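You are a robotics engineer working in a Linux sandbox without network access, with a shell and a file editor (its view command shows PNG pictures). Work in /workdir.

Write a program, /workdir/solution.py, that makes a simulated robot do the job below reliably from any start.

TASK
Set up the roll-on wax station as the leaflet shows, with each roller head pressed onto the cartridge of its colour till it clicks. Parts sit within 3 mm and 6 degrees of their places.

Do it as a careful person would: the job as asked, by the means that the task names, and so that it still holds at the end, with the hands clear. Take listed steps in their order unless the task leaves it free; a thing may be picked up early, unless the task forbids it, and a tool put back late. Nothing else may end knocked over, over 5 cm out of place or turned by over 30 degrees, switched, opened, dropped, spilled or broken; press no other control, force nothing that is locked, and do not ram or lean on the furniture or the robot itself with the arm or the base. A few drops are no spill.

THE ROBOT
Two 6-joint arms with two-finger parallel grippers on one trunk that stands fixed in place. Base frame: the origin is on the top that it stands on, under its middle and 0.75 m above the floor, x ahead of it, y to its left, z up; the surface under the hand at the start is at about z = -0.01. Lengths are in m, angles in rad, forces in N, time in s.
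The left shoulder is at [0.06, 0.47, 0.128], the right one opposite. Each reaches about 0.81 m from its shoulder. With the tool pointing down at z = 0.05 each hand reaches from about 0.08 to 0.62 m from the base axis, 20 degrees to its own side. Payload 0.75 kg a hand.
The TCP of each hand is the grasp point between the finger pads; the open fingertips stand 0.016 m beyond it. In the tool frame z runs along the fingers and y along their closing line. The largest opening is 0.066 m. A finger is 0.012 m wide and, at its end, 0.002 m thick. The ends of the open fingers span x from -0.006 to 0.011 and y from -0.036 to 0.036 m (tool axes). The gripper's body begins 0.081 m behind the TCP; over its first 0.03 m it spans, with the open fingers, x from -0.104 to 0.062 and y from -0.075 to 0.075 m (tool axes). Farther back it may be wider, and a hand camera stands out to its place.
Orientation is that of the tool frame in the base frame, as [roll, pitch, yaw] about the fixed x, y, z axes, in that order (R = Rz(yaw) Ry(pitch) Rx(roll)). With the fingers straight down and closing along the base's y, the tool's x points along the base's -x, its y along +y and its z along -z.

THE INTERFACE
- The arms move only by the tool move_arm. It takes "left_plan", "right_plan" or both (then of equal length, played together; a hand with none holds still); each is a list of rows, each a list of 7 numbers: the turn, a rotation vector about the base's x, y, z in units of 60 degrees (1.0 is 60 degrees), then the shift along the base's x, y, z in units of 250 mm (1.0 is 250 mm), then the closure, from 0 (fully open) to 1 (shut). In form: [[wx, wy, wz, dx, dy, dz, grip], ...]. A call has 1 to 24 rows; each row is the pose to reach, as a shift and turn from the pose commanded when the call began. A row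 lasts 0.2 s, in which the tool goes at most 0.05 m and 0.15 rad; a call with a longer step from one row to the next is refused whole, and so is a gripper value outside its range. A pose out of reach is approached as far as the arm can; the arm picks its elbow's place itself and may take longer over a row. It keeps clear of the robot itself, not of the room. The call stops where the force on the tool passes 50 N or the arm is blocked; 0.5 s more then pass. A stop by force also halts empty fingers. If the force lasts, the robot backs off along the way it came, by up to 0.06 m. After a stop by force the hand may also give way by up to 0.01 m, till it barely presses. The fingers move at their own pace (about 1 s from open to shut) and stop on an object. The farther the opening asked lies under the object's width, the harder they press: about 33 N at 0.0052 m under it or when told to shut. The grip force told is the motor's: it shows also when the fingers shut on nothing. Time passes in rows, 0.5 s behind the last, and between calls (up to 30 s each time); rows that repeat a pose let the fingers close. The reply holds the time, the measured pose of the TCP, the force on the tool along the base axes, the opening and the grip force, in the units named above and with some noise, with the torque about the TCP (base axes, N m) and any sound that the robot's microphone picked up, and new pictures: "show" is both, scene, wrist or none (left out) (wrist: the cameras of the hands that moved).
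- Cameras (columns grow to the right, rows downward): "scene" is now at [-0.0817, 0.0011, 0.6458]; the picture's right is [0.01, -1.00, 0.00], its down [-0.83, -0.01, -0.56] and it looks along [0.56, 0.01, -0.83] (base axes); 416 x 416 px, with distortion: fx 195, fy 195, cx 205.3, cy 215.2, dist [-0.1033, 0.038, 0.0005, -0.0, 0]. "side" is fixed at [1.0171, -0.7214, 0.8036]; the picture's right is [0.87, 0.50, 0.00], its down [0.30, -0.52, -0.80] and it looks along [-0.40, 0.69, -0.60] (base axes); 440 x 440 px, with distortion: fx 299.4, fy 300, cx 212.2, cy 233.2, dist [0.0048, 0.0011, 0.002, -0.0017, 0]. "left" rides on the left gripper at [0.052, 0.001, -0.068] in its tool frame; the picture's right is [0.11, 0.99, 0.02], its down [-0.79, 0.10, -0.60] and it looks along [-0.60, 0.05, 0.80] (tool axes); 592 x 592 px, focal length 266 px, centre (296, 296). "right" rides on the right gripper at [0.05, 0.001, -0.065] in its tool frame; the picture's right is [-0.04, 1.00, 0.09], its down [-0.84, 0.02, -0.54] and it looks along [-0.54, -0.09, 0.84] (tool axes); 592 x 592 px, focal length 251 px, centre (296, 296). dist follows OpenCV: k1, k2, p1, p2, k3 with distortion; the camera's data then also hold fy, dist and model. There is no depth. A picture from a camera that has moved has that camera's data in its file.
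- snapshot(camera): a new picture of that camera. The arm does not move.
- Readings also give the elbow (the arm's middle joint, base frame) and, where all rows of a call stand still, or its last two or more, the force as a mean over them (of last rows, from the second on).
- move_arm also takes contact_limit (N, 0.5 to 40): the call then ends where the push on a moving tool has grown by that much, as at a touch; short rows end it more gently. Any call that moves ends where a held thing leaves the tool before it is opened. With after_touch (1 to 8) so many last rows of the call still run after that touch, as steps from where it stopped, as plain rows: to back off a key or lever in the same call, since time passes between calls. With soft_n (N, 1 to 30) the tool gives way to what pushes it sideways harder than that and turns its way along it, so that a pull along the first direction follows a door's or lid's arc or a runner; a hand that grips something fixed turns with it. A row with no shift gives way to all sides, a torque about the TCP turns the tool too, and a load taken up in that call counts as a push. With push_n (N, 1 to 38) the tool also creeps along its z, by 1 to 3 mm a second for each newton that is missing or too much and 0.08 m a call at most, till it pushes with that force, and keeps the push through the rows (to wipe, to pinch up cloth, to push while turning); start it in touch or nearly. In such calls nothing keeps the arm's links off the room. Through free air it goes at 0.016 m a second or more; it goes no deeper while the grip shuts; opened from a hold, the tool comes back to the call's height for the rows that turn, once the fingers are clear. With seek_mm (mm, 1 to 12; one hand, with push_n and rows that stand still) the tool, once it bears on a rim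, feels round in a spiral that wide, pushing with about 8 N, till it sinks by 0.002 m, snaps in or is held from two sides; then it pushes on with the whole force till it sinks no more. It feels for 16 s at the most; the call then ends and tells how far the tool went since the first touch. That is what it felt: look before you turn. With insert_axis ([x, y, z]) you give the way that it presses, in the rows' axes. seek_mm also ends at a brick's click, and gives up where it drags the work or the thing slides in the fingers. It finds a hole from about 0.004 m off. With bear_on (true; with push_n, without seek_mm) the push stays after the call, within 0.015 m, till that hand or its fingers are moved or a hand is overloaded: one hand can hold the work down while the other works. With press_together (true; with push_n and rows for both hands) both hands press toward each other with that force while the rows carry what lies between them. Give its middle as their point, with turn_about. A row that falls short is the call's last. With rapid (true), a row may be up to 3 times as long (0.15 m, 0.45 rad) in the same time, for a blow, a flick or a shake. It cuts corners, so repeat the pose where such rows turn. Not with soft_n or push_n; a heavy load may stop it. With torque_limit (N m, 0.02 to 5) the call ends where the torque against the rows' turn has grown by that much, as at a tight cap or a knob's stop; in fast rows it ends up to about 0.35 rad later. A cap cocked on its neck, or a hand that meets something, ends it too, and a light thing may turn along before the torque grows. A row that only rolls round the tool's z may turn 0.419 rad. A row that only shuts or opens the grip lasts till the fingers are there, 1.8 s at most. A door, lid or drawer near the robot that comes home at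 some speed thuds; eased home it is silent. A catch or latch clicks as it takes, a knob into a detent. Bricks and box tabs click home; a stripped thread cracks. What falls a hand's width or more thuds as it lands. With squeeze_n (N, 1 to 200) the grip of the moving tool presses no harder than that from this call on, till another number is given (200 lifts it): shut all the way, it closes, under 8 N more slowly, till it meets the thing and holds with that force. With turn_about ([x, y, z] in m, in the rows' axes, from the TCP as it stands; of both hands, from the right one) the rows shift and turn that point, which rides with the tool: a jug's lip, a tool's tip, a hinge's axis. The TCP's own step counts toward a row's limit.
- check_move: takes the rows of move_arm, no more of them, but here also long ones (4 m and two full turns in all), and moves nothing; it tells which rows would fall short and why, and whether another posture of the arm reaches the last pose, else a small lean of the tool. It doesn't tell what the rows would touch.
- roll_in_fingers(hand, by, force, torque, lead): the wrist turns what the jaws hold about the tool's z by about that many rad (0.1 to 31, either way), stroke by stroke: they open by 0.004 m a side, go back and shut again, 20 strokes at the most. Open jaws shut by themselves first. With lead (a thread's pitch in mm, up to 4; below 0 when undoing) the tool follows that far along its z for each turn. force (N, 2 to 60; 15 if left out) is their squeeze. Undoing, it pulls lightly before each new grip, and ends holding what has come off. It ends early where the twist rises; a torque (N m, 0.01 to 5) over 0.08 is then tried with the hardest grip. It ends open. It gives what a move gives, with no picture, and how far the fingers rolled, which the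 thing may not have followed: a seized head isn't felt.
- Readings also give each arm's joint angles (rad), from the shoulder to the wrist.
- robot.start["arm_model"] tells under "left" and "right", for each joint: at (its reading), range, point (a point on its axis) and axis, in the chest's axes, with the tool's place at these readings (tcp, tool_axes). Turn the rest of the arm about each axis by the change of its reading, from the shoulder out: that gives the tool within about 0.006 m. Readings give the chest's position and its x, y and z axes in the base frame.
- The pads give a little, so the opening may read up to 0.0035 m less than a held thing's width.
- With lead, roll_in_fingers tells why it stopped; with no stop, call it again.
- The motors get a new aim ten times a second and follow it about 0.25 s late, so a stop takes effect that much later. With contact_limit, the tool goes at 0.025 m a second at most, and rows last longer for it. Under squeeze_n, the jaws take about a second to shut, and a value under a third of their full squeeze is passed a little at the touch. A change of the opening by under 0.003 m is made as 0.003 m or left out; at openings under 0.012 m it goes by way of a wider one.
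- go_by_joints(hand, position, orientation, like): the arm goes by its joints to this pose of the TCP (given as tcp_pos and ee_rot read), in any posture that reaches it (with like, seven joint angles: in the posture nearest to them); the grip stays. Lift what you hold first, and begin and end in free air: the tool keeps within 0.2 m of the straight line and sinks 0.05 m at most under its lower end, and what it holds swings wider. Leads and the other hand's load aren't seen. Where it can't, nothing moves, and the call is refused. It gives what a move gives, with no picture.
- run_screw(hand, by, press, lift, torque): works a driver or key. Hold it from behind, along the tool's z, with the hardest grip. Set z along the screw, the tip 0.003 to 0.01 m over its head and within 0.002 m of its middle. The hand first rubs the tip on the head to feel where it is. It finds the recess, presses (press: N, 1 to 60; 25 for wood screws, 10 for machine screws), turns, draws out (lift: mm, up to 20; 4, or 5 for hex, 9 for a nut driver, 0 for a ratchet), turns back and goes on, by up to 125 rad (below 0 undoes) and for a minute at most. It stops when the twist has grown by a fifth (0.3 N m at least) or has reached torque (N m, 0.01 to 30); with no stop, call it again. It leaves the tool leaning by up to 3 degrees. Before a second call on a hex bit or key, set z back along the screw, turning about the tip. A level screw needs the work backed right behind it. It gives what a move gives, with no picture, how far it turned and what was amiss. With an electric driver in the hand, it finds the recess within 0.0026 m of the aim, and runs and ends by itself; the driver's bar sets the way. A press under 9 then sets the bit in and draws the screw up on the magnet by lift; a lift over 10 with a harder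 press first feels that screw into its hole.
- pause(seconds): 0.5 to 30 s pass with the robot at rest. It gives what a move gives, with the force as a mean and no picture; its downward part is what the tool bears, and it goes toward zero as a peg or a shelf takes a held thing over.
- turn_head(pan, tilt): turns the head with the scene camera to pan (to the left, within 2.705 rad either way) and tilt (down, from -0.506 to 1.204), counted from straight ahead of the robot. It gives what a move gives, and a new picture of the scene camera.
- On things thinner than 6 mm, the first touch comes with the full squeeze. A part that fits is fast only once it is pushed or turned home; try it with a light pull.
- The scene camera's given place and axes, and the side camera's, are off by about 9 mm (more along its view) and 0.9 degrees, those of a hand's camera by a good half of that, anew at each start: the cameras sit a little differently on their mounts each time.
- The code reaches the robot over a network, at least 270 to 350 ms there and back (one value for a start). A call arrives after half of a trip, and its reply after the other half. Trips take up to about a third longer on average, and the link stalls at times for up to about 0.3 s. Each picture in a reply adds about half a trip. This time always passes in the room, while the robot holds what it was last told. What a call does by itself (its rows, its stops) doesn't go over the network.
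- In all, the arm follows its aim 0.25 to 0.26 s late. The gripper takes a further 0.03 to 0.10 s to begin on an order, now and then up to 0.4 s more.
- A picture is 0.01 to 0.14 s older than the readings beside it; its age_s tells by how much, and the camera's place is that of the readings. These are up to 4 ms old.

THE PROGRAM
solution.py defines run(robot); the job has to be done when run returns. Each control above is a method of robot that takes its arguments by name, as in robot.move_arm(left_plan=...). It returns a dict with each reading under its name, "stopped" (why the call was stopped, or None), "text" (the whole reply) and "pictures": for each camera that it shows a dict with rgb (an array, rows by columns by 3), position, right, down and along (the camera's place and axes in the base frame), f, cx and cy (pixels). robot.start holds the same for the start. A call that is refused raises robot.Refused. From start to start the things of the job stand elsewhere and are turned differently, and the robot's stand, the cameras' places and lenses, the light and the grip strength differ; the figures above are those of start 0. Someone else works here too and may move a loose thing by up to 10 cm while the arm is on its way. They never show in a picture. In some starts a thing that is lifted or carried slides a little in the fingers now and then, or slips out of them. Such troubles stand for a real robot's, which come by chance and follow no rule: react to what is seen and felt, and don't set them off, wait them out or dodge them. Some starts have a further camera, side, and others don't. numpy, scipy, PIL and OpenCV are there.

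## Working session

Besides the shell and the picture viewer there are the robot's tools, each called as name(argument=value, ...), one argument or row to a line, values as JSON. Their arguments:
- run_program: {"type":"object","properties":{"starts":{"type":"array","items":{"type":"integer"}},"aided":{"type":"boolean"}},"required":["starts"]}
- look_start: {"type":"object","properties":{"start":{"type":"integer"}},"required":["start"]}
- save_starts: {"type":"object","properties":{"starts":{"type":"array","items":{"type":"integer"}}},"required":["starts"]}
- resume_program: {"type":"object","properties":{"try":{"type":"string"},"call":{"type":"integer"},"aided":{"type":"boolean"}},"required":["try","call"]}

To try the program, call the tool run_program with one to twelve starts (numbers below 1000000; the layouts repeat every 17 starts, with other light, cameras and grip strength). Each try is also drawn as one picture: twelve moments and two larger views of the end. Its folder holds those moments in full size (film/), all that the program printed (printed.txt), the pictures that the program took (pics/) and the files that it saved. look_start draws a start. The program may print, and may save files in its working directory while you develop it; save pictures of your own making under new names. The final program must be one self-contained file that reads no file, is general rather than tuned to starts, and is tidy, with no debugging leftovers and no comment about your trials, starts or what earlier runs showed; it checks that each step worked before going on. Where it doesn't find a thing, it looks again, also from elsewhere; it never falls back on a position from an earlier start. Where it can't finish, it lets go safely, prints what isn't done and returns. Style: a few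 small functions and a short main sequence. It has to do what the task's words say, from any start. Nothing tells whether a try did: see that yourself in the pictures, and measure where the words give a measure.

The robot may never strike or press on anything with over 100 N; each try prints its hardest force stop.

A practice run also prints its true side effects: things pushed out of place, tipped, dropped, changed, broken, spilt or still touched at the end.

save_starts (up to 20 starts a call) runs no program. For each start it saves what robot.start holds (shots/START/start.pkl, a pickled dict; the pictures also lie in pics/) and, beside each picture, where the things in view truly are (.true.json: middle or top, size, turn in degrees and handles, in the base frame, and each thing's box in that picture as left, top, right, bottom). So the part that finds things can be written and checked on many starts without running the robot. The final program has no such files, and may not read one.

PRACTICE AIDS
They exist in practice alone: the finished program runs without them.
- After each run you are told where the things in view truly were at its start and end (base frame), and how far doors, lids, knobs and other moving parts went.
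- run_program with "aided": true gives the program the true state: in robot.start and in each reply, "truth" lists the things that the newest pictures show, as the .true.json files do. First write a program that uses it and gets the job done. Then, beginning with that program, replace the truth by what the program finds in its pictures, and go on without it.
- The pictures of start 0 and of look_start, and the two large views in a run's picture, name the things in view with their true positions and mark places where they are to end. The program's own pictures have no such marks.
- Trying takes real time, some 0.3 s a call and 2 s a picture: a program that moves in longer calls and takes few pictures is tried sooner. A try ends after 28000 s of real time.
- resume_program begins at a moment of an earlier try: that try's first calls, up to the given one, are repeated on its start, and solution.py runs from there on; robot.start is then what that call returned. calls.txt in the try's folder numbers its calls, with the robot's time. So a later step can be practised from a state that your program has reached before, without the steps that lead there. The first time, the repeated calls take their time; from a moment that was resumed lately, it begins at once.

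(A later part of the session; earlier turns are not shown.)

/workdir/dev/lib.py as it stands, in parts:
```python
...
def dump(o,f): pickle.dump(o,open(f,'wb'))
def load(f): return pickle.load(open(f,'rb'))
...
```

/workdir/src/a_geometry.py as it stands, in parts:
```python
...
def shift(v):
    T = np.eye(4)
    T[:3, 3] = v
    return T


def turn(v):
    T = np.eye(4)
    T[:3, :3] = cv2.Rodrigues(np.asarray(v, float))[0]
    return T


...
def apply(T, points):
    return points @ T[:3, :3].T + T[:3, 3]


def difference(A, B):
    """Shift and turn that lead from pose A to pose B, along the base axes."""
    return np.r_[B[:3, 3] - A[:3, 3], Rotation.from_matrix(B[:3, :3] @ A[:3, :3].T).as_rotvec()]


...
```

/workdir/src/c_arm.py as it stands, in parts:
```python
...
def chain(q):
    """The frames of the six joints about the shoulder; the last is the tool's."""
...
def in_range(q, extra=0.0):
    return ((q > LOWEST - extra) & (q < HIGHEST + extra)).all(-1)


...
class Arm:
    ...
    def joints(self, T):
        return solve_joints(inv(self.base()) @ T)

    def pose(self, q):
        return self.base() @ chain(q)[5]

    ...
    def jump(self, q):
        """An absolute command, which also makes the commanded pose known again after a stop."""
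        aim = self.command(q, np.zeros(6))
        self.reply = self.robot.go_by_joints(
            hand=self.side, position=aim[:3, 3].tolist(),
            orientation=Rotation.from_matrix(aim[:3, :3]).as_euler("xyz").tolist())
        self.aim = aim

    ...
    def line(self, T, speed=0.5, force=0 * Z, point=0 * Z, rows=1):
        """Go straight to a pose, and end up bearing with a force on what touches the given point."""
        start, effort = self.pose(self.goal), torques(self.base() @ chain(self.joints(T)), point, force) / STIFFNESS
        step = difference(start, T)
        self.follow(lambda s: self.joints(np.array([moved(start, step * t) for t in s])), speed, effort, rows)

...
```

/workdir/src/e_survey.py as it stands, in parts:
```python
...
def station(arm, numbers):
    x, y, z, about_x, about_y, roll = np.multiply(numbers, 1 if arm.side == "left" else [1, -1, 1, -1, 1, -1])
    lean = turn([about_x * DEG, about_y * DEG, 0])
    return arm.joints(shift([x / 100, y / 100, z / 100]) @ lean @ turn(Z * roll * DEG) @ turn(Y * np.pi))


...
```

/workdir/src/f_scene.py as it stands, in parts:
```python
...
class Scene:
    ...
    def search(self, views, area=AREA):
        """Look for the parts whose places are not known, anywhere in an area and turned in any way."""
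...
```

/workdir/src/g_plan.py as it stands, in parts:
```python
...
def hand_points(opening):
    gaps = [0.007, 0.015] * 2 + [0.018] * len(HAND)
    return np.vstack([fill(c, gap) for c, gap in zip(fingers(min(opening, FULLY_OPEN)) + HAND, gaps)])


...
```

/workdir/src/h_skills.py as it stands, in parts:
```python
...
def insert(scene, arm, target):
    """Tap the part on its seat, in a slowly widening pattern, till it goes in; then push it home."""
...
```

```bash
cd /workdir/dev; cat > t.py <<'E'
from lib import *
import collections,re
D=load('../runs/016_start0/self.pkl')+load('../runs/016_start1/self.pkl')
D=[d for d in D if 'every' in d[3] or re.search(r"row 6: the arm would meet",d[3])]
bad=np.array(['body' in d[3] for d in D]);T=np.array([chain(d[1])[5] for d in D]);far=abs(T[:,1,3])>.23
for d,t in zip([d for d,f,b in zip(D,far,bad) if f and b],T[far&bad]): print(d[0],d[1],round(d[2],3),t[:3,3]+SHOULDERS[d[0]])
T,bad=T[~far],bad[~far]
def feat(p):
    a,b,x0,h,xb=p;P=T[:,None,:3,3]+T[:,None,:3,2]*np.linspace(a,b,12)[:,None]+T[:,None,:3,0]*x0
    return np.sqrt((P[...,0]-xb)**2+P[...,1]**2+np.maximum(P[...,2]+.128-h,0)**2).min(1)
def err(f):
    o=np.argsort(f);e=np.cumsum(~bad[o])+3*(bad.sum()-np.cumsum(bad[o]));return e.min(),f[o][e.argmin()]
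g=np.random.default_rng(0);best=(999,)
for i in range(12000):
    p=g.uniform([-.2,-.1,-.03,0,-.02],[-.03,.02,.03,.2,.03]) if i<4000 else best[1]+g.normal(0,.004,5);e,r=err(feat(p))
    if e<=best[0]: best=(e,p,r)
print(best[0],best[1]/MM,best[2]/MM,feat(best[1])[bad].max())
P=np.array([apply(t,hand_points(.066)) for t in T])
for h in (0.0,0.02,.04,.06,.08,.1,.13):
    f=np.sqrt(P[...,0]**2+P[...,1]**2+np.maximum(P[...,2]+.128-h,0)**2).min(1);print(h,err(f),f[bad].max().round(3))
r=np.hypot(T[:,0,3],T[:,1,3]);z=T[:,2,3]+.128
print(np.c_[T[:,0,3],T[:,1,3],z][bad][np.argsort(-r[bad])[:10]]*1000)
E
python3 t.py
```

```text
left [-1.44  0.59  1.37 -0.28  1.43  0.33] -0.034 [0.06 0.02 0.05]
49 [-236.38  -62.96   -6.41   26.49    4.23] 186.47579203731388 0.23635329421274354
0.0 (np.int64(67), np.float64(0.13056682936321232)) 0.184
0.02 (np.int64(68), np.float64(0.12644573937463927)) 0.165
0.04 (np.int64(68), np.float64(0.12148323943313412)) 0.147
0.06 (np.int64(68), np.float64(0.10779043006685078)) 0.129
0.08 (np.int64(80), np.float64(0.10541071761342416)) 0.121
0.1 (np.int64(110), np.float64(0.10471211817505502)) 0.121
0.13 (np.int64(138), np.float64(0.07575177123613437)) 0.121
[[ 152.72 -131.64   26.39]
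 [ 159.21  -95.25   33.61]
 [ 133.56  121.99   21.22]
 [ 176.05  -34.38   21.73]
 [  88.64 -146.28   11.3 ]
 [  69.82  154.15   49.49]
 [ 148.99   77.88    0.37]
 [ 165.3    13.13   24.93]
 [ 122.54  110.42  184.75]
 [ 162.7    17.85   26.38]]
```

```bash
cd /workdir/dev; cat > t.py <<'E'
from lib import *
import collections,re
D=load('../runs/016_start0/self.pkl')+load('../runs/016_start1/self.pkl')
D=[d for d in D if ('every' in d[3] or re.search(r"row 6: the arm would meet",d[3])) and abs(chain(d[1])[5][1,3])<.3]
bad=np.array(['body' in d[3] for d in D]);F=np.array([chain(d[1]) for d in D])
g=np.random.default_rng(0);left=bad.copy()
for k in range(4):
  res=[]
  for link in (-1,0,1):
    R=F[:,5] if link<0 else np.linalg.inv(F[:,link])@F[:,5]
    def sc(p):
        f=norm(R[:,:3,:3]@p[:3]+R[:,:3,3]-p[3:],axis=1);o=np.argsort(f);s=np.cumsum(left[o])-2*np.cumsum(~bad[o]);i=s.argmax();return s[i],f[o][i],f<=f[o][i]
    best=(-9,)
    for i in range(14000):
        p=g.uniform([-.11,-.07,-.22,-.08,-.08,-.13],[.07,.07,0,.08,.08,.2 if link==1 else .02]) if i<9000 else best[3]+g.normal(0,.005,6);s=sc(p)
        if s[0]-s[1]*20>=best[0]: best=(s[0]-s[1]*20,s[1],s[2],p,link)
    res.append(best)
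  b=max(res,key=lambda r:r[0]);print('link',b[4],'hand',b[3][:3]/MM,'pt',b[3][3:]/MM,'r',round(b[1]/MM),(b[2]&left).sum(),(b[2]&~bad).sum());left&=~b[2]
print(left.sum())
E
OMP_NUM_THREADS=1 python3 t.py
```

```text
link 0 hand [ -2.52   0.88 -60.06] pt [ -15.3     2.02 -105.6 ] r 195 57 8
link 1 hand [  -9.72    1.69 -129.78] pt [109.39   5.21  77.78] r 78 7 0
link 0 hand [ 34.28   0.44 -75.15] pt [158.69 -50.61  17.27] r 7 2 0
link 0 hand [ 11.13 -51.75 -51.74] pt [121.19 -26.82 -61.3 ] r 28 3 0
4
```

```bash
cd /workdir; cat > solution.py <<'E'
import sys,traceback; sys.path.insert(0,'/workdir/dev')
from lib import *
def run(robot):
    arms=[Arm(robot,s) for s in SHOULDERS];CLOCK[0]=arms
    for a in arms: a.jump(station(a,PARK))
    arm=arms[1];g=np.random.default_rng(0);out=[]
    def ok(q):
        rows=[[*np.roll(difference(arm.aim,P),3)/np.repeat([60*DEG,.25],3),0] for P in arm.pose(np.linspace(arm.goal,q,5)[1:])]
        t=robot.check_move(right_plan=np.array(rows).tolist())['text'];return 1 if 'every' in t else 0 if 'body' in t else -1
    while len(out)<110:
        az=g.uniform(-.7,.7);z=g.uniform(-0.005,0.05) if g.random()<.6 else g.uniform(0.05,.25)
        R=turn([*g.normal(0,.4,2),0])@turn(Z*g.uniform(-2.6,2.6))@turn(Y*np.pi)
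        rs=np.arange(0.08,0.26,0.001);Q=arm.joints(np.array([shift([.06+r*np.cos(az),-.47+r*np.sin(az),z])@R for r in rs]));Q=Q[in_range(Q,0.03)]
        if len(Q)<20 or ok(Q[0])!=0: continue
        lo,hi=0,len(Q)
        while hi-lo>1:
            m=(lo+hi)//2;r=ok(Q[m])
            if r<0: break
            lo,hi=(lo,m) if r else (m,hi)
        if hi-lo==1 and hi<len(Q): out.append(Q[hi])
    dump(out,'self.pkl')
E
```

```text
(no output)
```

run_program(
  starts=[0],
)

```text
start 0: the program ran to its end; ended at 349 s after 951 calls; force stops 0; side effects: none; picture: runs/017_start0/film.png
truly, at the start (base frame, m): wax strip carton middle [0.298, 0.307, 0.045], turned 95.0 degrees; roll-on warmer middle [0.398, 0.446, 0.038], turned 159.0 degrees; honey wax cartridge middle [0.521, -0.344, 0.05], turned 42.0 degrees; roller cover middle [0.347, 0.213, 0.024], turned 130.0 degrees; roll-on warmer middle [0.493, 0.251, 0.045], turned -163.0 degrees; rose wax cartridge middle [0.474, 0.105, 0.05], turned -60.0 degrees; roller cover middle [0.197, 0.351, 0.022], turned 127.0 degrees; roll-on warmer middle [0.482, 0.03, 0.045], turned 54.0 degrees; aloe wax cartridge middle [0.632, -0.398, 0.002], turned 81.0 degrees; roller cover middle [0.285, -0.002, 0.024], turned 7.0 degrees; wide roller head middle [0.329, -0.439, 0.001], turned -172.0 degrees; medium roller head middle [0.361, -0.357, 0.014], turned 95.0 degrees; narrow roller head middle [0.369, -0.194, 0.014], turned 78.0 degrees; wax warmer dock middle [0.381, -0.014, 0.017], turned -85.0 degrees; wax kit board middle [0.381, -0.014, 0.001], turned -85.0 degrees
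truly, at the end (base frame, m): wax strip carton middle [0.298, 0.307, 0.045], turned 95.0 degrees; roll-on warmer middle [0.398, 0.446, 0.038], turned 159.0 degrees; honey wax cartridge middle [0.521, -0.344, 0.05], turned 42.0 degrees; roller cover middle [0.347, 0.213, 0.024], turned 130.0 degrees; roll-on warmer middle [0.493, 0.251, 0.045], turned -163.0 degrees; rose wax cartridge middle [0.474, 0.105, 0.05], turned -60.0 degrees; roller cover middle [0.197, 0.351, 0.022], turned 127.0 degrees; roll-on warmer middle [0.482, 0.03, 0.045], turned 54.0 degrees; aloe wax cartridge middle [0.632, -0.398, 0.002], turned 81.0 degrees; roller cover middle [0.285, -0.002, 0.024], turned 7.0 degrees; wide roller head middle [0.329, -0.439, 0.001], turned -172.0 degrees; medium roller head middle [0.361, -0.357, 0.014], turned 95.0 degrees; narrow roller head middle [0.369, -0.194, 0.014], turned 78.0 degrees
```

```bash
cd /workdir/dev; cat > t.py <<'E'
from lib import *
from scipy.optimize import least_squares
Q=np.array(load('../runs/017_start0/self.pkl'));F=chain(Q);g=np.random.default_rng(0);left=np.ones(len(Q),bool)
for k in range(5):
  res=[]
  for link in (-1,0,1):
    R=F[5] if link<0 else np.linalg.inv(F[link])@F[5]
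    d=lambda p:norm(R[:,:3,:3]@p[:3]+R[:,:3,3]-p[3:6],axis=1)-p[6]
    for i in range(60):
        idx=np.flatnonzero(left);c=g.choice(idx);idx=idx[np.argsort(norm((R[idx]-R[c])[:,:3,2:]*[.1,1],axis=(1,2))*g.uniform(.6,1.4,len(idx)))[:12]]
        p0=np.array([0,0,g.uniform(-.15,-.03),0,0,-.1 if link<1 else .08,.18])
        p=least_squares(lambda p:np.r_[d(p)[idx],(p-p0)*.01],p0,loss='cauchy',f_scale=.001).x
        p=least_squares(lambda p:np.r_[d(p)[left],(p-p0)*.005],p,loss='cauchy',f_scale=.0005).x
        res.append(((abs(d(p))[left]<.0008).sum()-2*(d(p)<-.002).sum(),link,p,d(p)))
  n,link,p,dd=max(res,key=lambda r:r[0]);print(n,link,p/MM,(dd<-.002).sum());left&=abs(dd)>.0008
  if left.sum()<12: break
print(left.sum())
E
OMP_NUM_THREADS=1 timeout 500 python3 t.py
```

```text
110 0 [    0.01    -0.01  -199.79   150.88 47353.49    70.07 47353.55] 0
0
```

```bash
cd /workdir/dev; sed -i "s/loss='cauchy'/bounds=([-.11,-.07,-.2,-.06,-.06,-.15,.12],[.07,.07,.02,.06,.06,.3,.25]),loss='cauchy'/g; s/range(60)/range(30)/" t.py; OMP_NUM_THREADS=1 timeout 500 python3 t.py
```

```text
18 1 [   0.37    0.47 -192.94   60.      2.51  239.22  250.  ] 8
-28 0 [  2.36  -6.28 -21.93  16.44  57.1  -91.63 149.88] 19
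-18 -1 [-14.36  -3.92 -63.47  57.51  -9.75 -57.45 120.  ] 14
-17 1 [ -11.12  -28.04 -130.25   60.    -26.32 -150.    155.83] 12
-36 -1 [ -17.66   -3.27  -42.54  -22.43  -58.76 -149.35  215.83] 23
39
```

```bash
cd /workdir/dev; cat > t.py <<'E'
from lib import *
Q=np.array(load('../runs/017_start0/self.pkl'));F=chain(Q);R=np.linalg.inv(F[0])@F[5]
im=np.full((700,1100,3),255,np.uint8)
px=lambda p,o=0:(int(150+o+p[0]*1500),int(660-(p[2]+.128)*1500))
for q,T,U1 in zip(Q,R,np.linalg.inv(F[0])@F[1]):
    o=0 if T[2,3]+.128<.055 else 550
    col=(0,0,255) if T[0,0]>.6 else (255,0,0) if T[0,0]<-.6 else (0,160,0)
    cv2.line(im,px(T[:3,3],o),px(apply(T,-Z*.2),o),col,1,cv2.LINE_AA);cv2.circle(im,px(T[:3,3],o),2,col,-1)
    cv2.line(im,px(0*Z,o),px(apply(U1,Z*.3),o),(200,200,200))
for r in (0,.1,.15,.2): cv2.line(im,px([r,0,-.128]),px([r,0,-.14]),(0,0,0))
cv2.imwrite('/tmp/m.png',im)
E
python3 t.py
```

```text
(no output)
```

View /tmp/m.png

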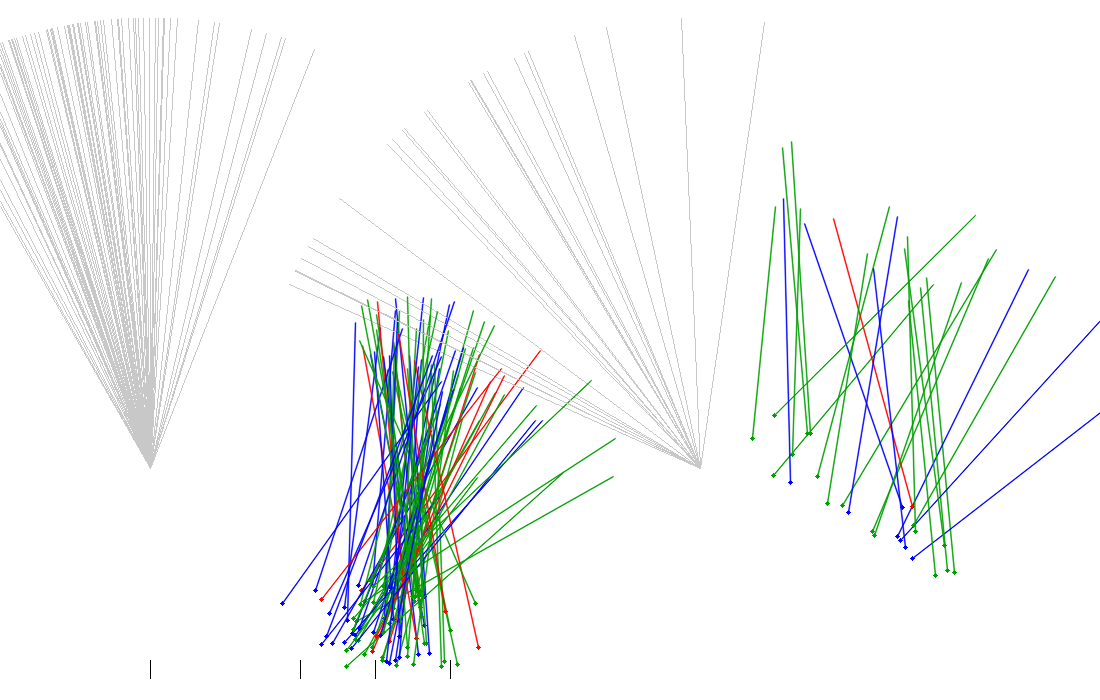

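```bash
cd /workdir/dev; cat > t.py <<'E'
from lib import *
from scipy.optimize import least_squares
import re
Q=np.array(load('../runs/017_start0/self.pkl'));F=chain(Q);T=F[5]
D=load('../runs/016_start0/self.pkl')+load('../runs/016_start1/self.pkl')
B=chain(np.array([d[1] for d in D if re.search(r"row 6: the arm would meet",d[3]) and abs(chain(d[1])[5][1,3])<.3]))
def d(p,F):
    T=F[5];H=[T[:,:3,:3]@[p[i],0,p[i+1]]+T[:,:3,3] for i in (0,5,10)]
    return np.array([norm(H[0]-[p[2],0,p[3]],axis=1)-p[4],norm(H[1]-[p[7],0,p[8]],axis=1)-p[9],norm(H[2]-F[1][:,:3,:3]@[p[12],0,p[13]],axis=1)-p[14]])
g=np.random.default_rng(0);R=[]
for i in range(40):
    p0=np.array([-.01,-.06,0,-.1,.18, -.03,-.11,0,-.05,.17, 0,-.12,0,.08,.17]);
    def res(p): e=d(p,F).min(0);return np.r_[e*np.where(e>0,4,1),4*np.maximum(d(p,B).min(0),0),(p-p0)*.05]
    r=least_squares(res,p0+g.normal(0,.02,15));R.append((r.cost,r.x))
for c,p in sorted(R,key=lambda r:r[0])[:3]: print((p/MM).round().reshape(3,5).tolist(),np.percentile(d(p,F).min(0),[0,10,50,90,100])/MM,np.bincount(d(p,F).argmin(0)),d(p,B).min(0).max()/MM)
E
OMP_NUM_THREADS=1 python3 t.py
```

```text
[[-13.0, -73.0, -5.0, -108.0, 171.0], [-20.0, -111.0, -11.0, -53.0, 158.0], [0.0, -200.0, 65.0, 293.0, 292.0]] [-0.28 -0.25 -0.15  0.01  0.11] [  1   0 109] 0.32574954121161737
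[[-13.0, -77.0, -13.0, -97.0, 175.0], [-17.0, -111.0, -14.0, -53.0, 163.0], [0.0, -200.0, 65.0, 293.0, 292.0]] [-0.28 -0.25 -0.14  0.    0.11] [  1   1 108] 0.3224017106614463
[[-13.0, -76.0, -17.0, -99.0, 179.0], [-18.0, -113.0, -10.0, -55.0, 159.0], [0.0, -200.0, 65.0, 293.0, 292.0]] [-0.28 -0.25 -0.15  0.    0.11] [  1   1 108] 0.3229820567793307
```

```bash
cd /workdir/dev; sed -i 's/r=least_squares(res,p0+g.normal(0,.02,15))/r=least_squares(res,p0+g.uniform(-.03,.03,15),bounds=(p0-.05,p0+.05))/' t.py; OMP_NUM_THREADS=1 python3 t.py
```

```text
[[-12.0, -19.0, -31.0, -108.0, 196.0], [-51.0, -159.0, 49.0, -99.0, 155.0], [-1.0, -170.0, 50.0, 130.0, 187.0]] [-42.86 -19.63  -7.31   1.58  10.46] [42  3 65] 0.43043572690928955
[[-12.0, -10.0, -14.0, -94.0, 173.0], [-14.0, -113.0, -15.0, -97.0, 213.0], [2.0, -170.0, 50.0, 130.0, 187.0]] [-43.15 -20.92  -6.94   2.39   8.93] [34 11 65] 1.929391835022165
[[-12.0, -18.0, -28.0, -106.0, 192.0], [-22.0, -118.0, -8.0, -58.0, 162.0], [-1.0, -170.0, 50.0, 130.0, 188.0]] [-42.42 -19.88  -7.71   2.26  10.39] [41  0 69] 1.8561393855402453
```

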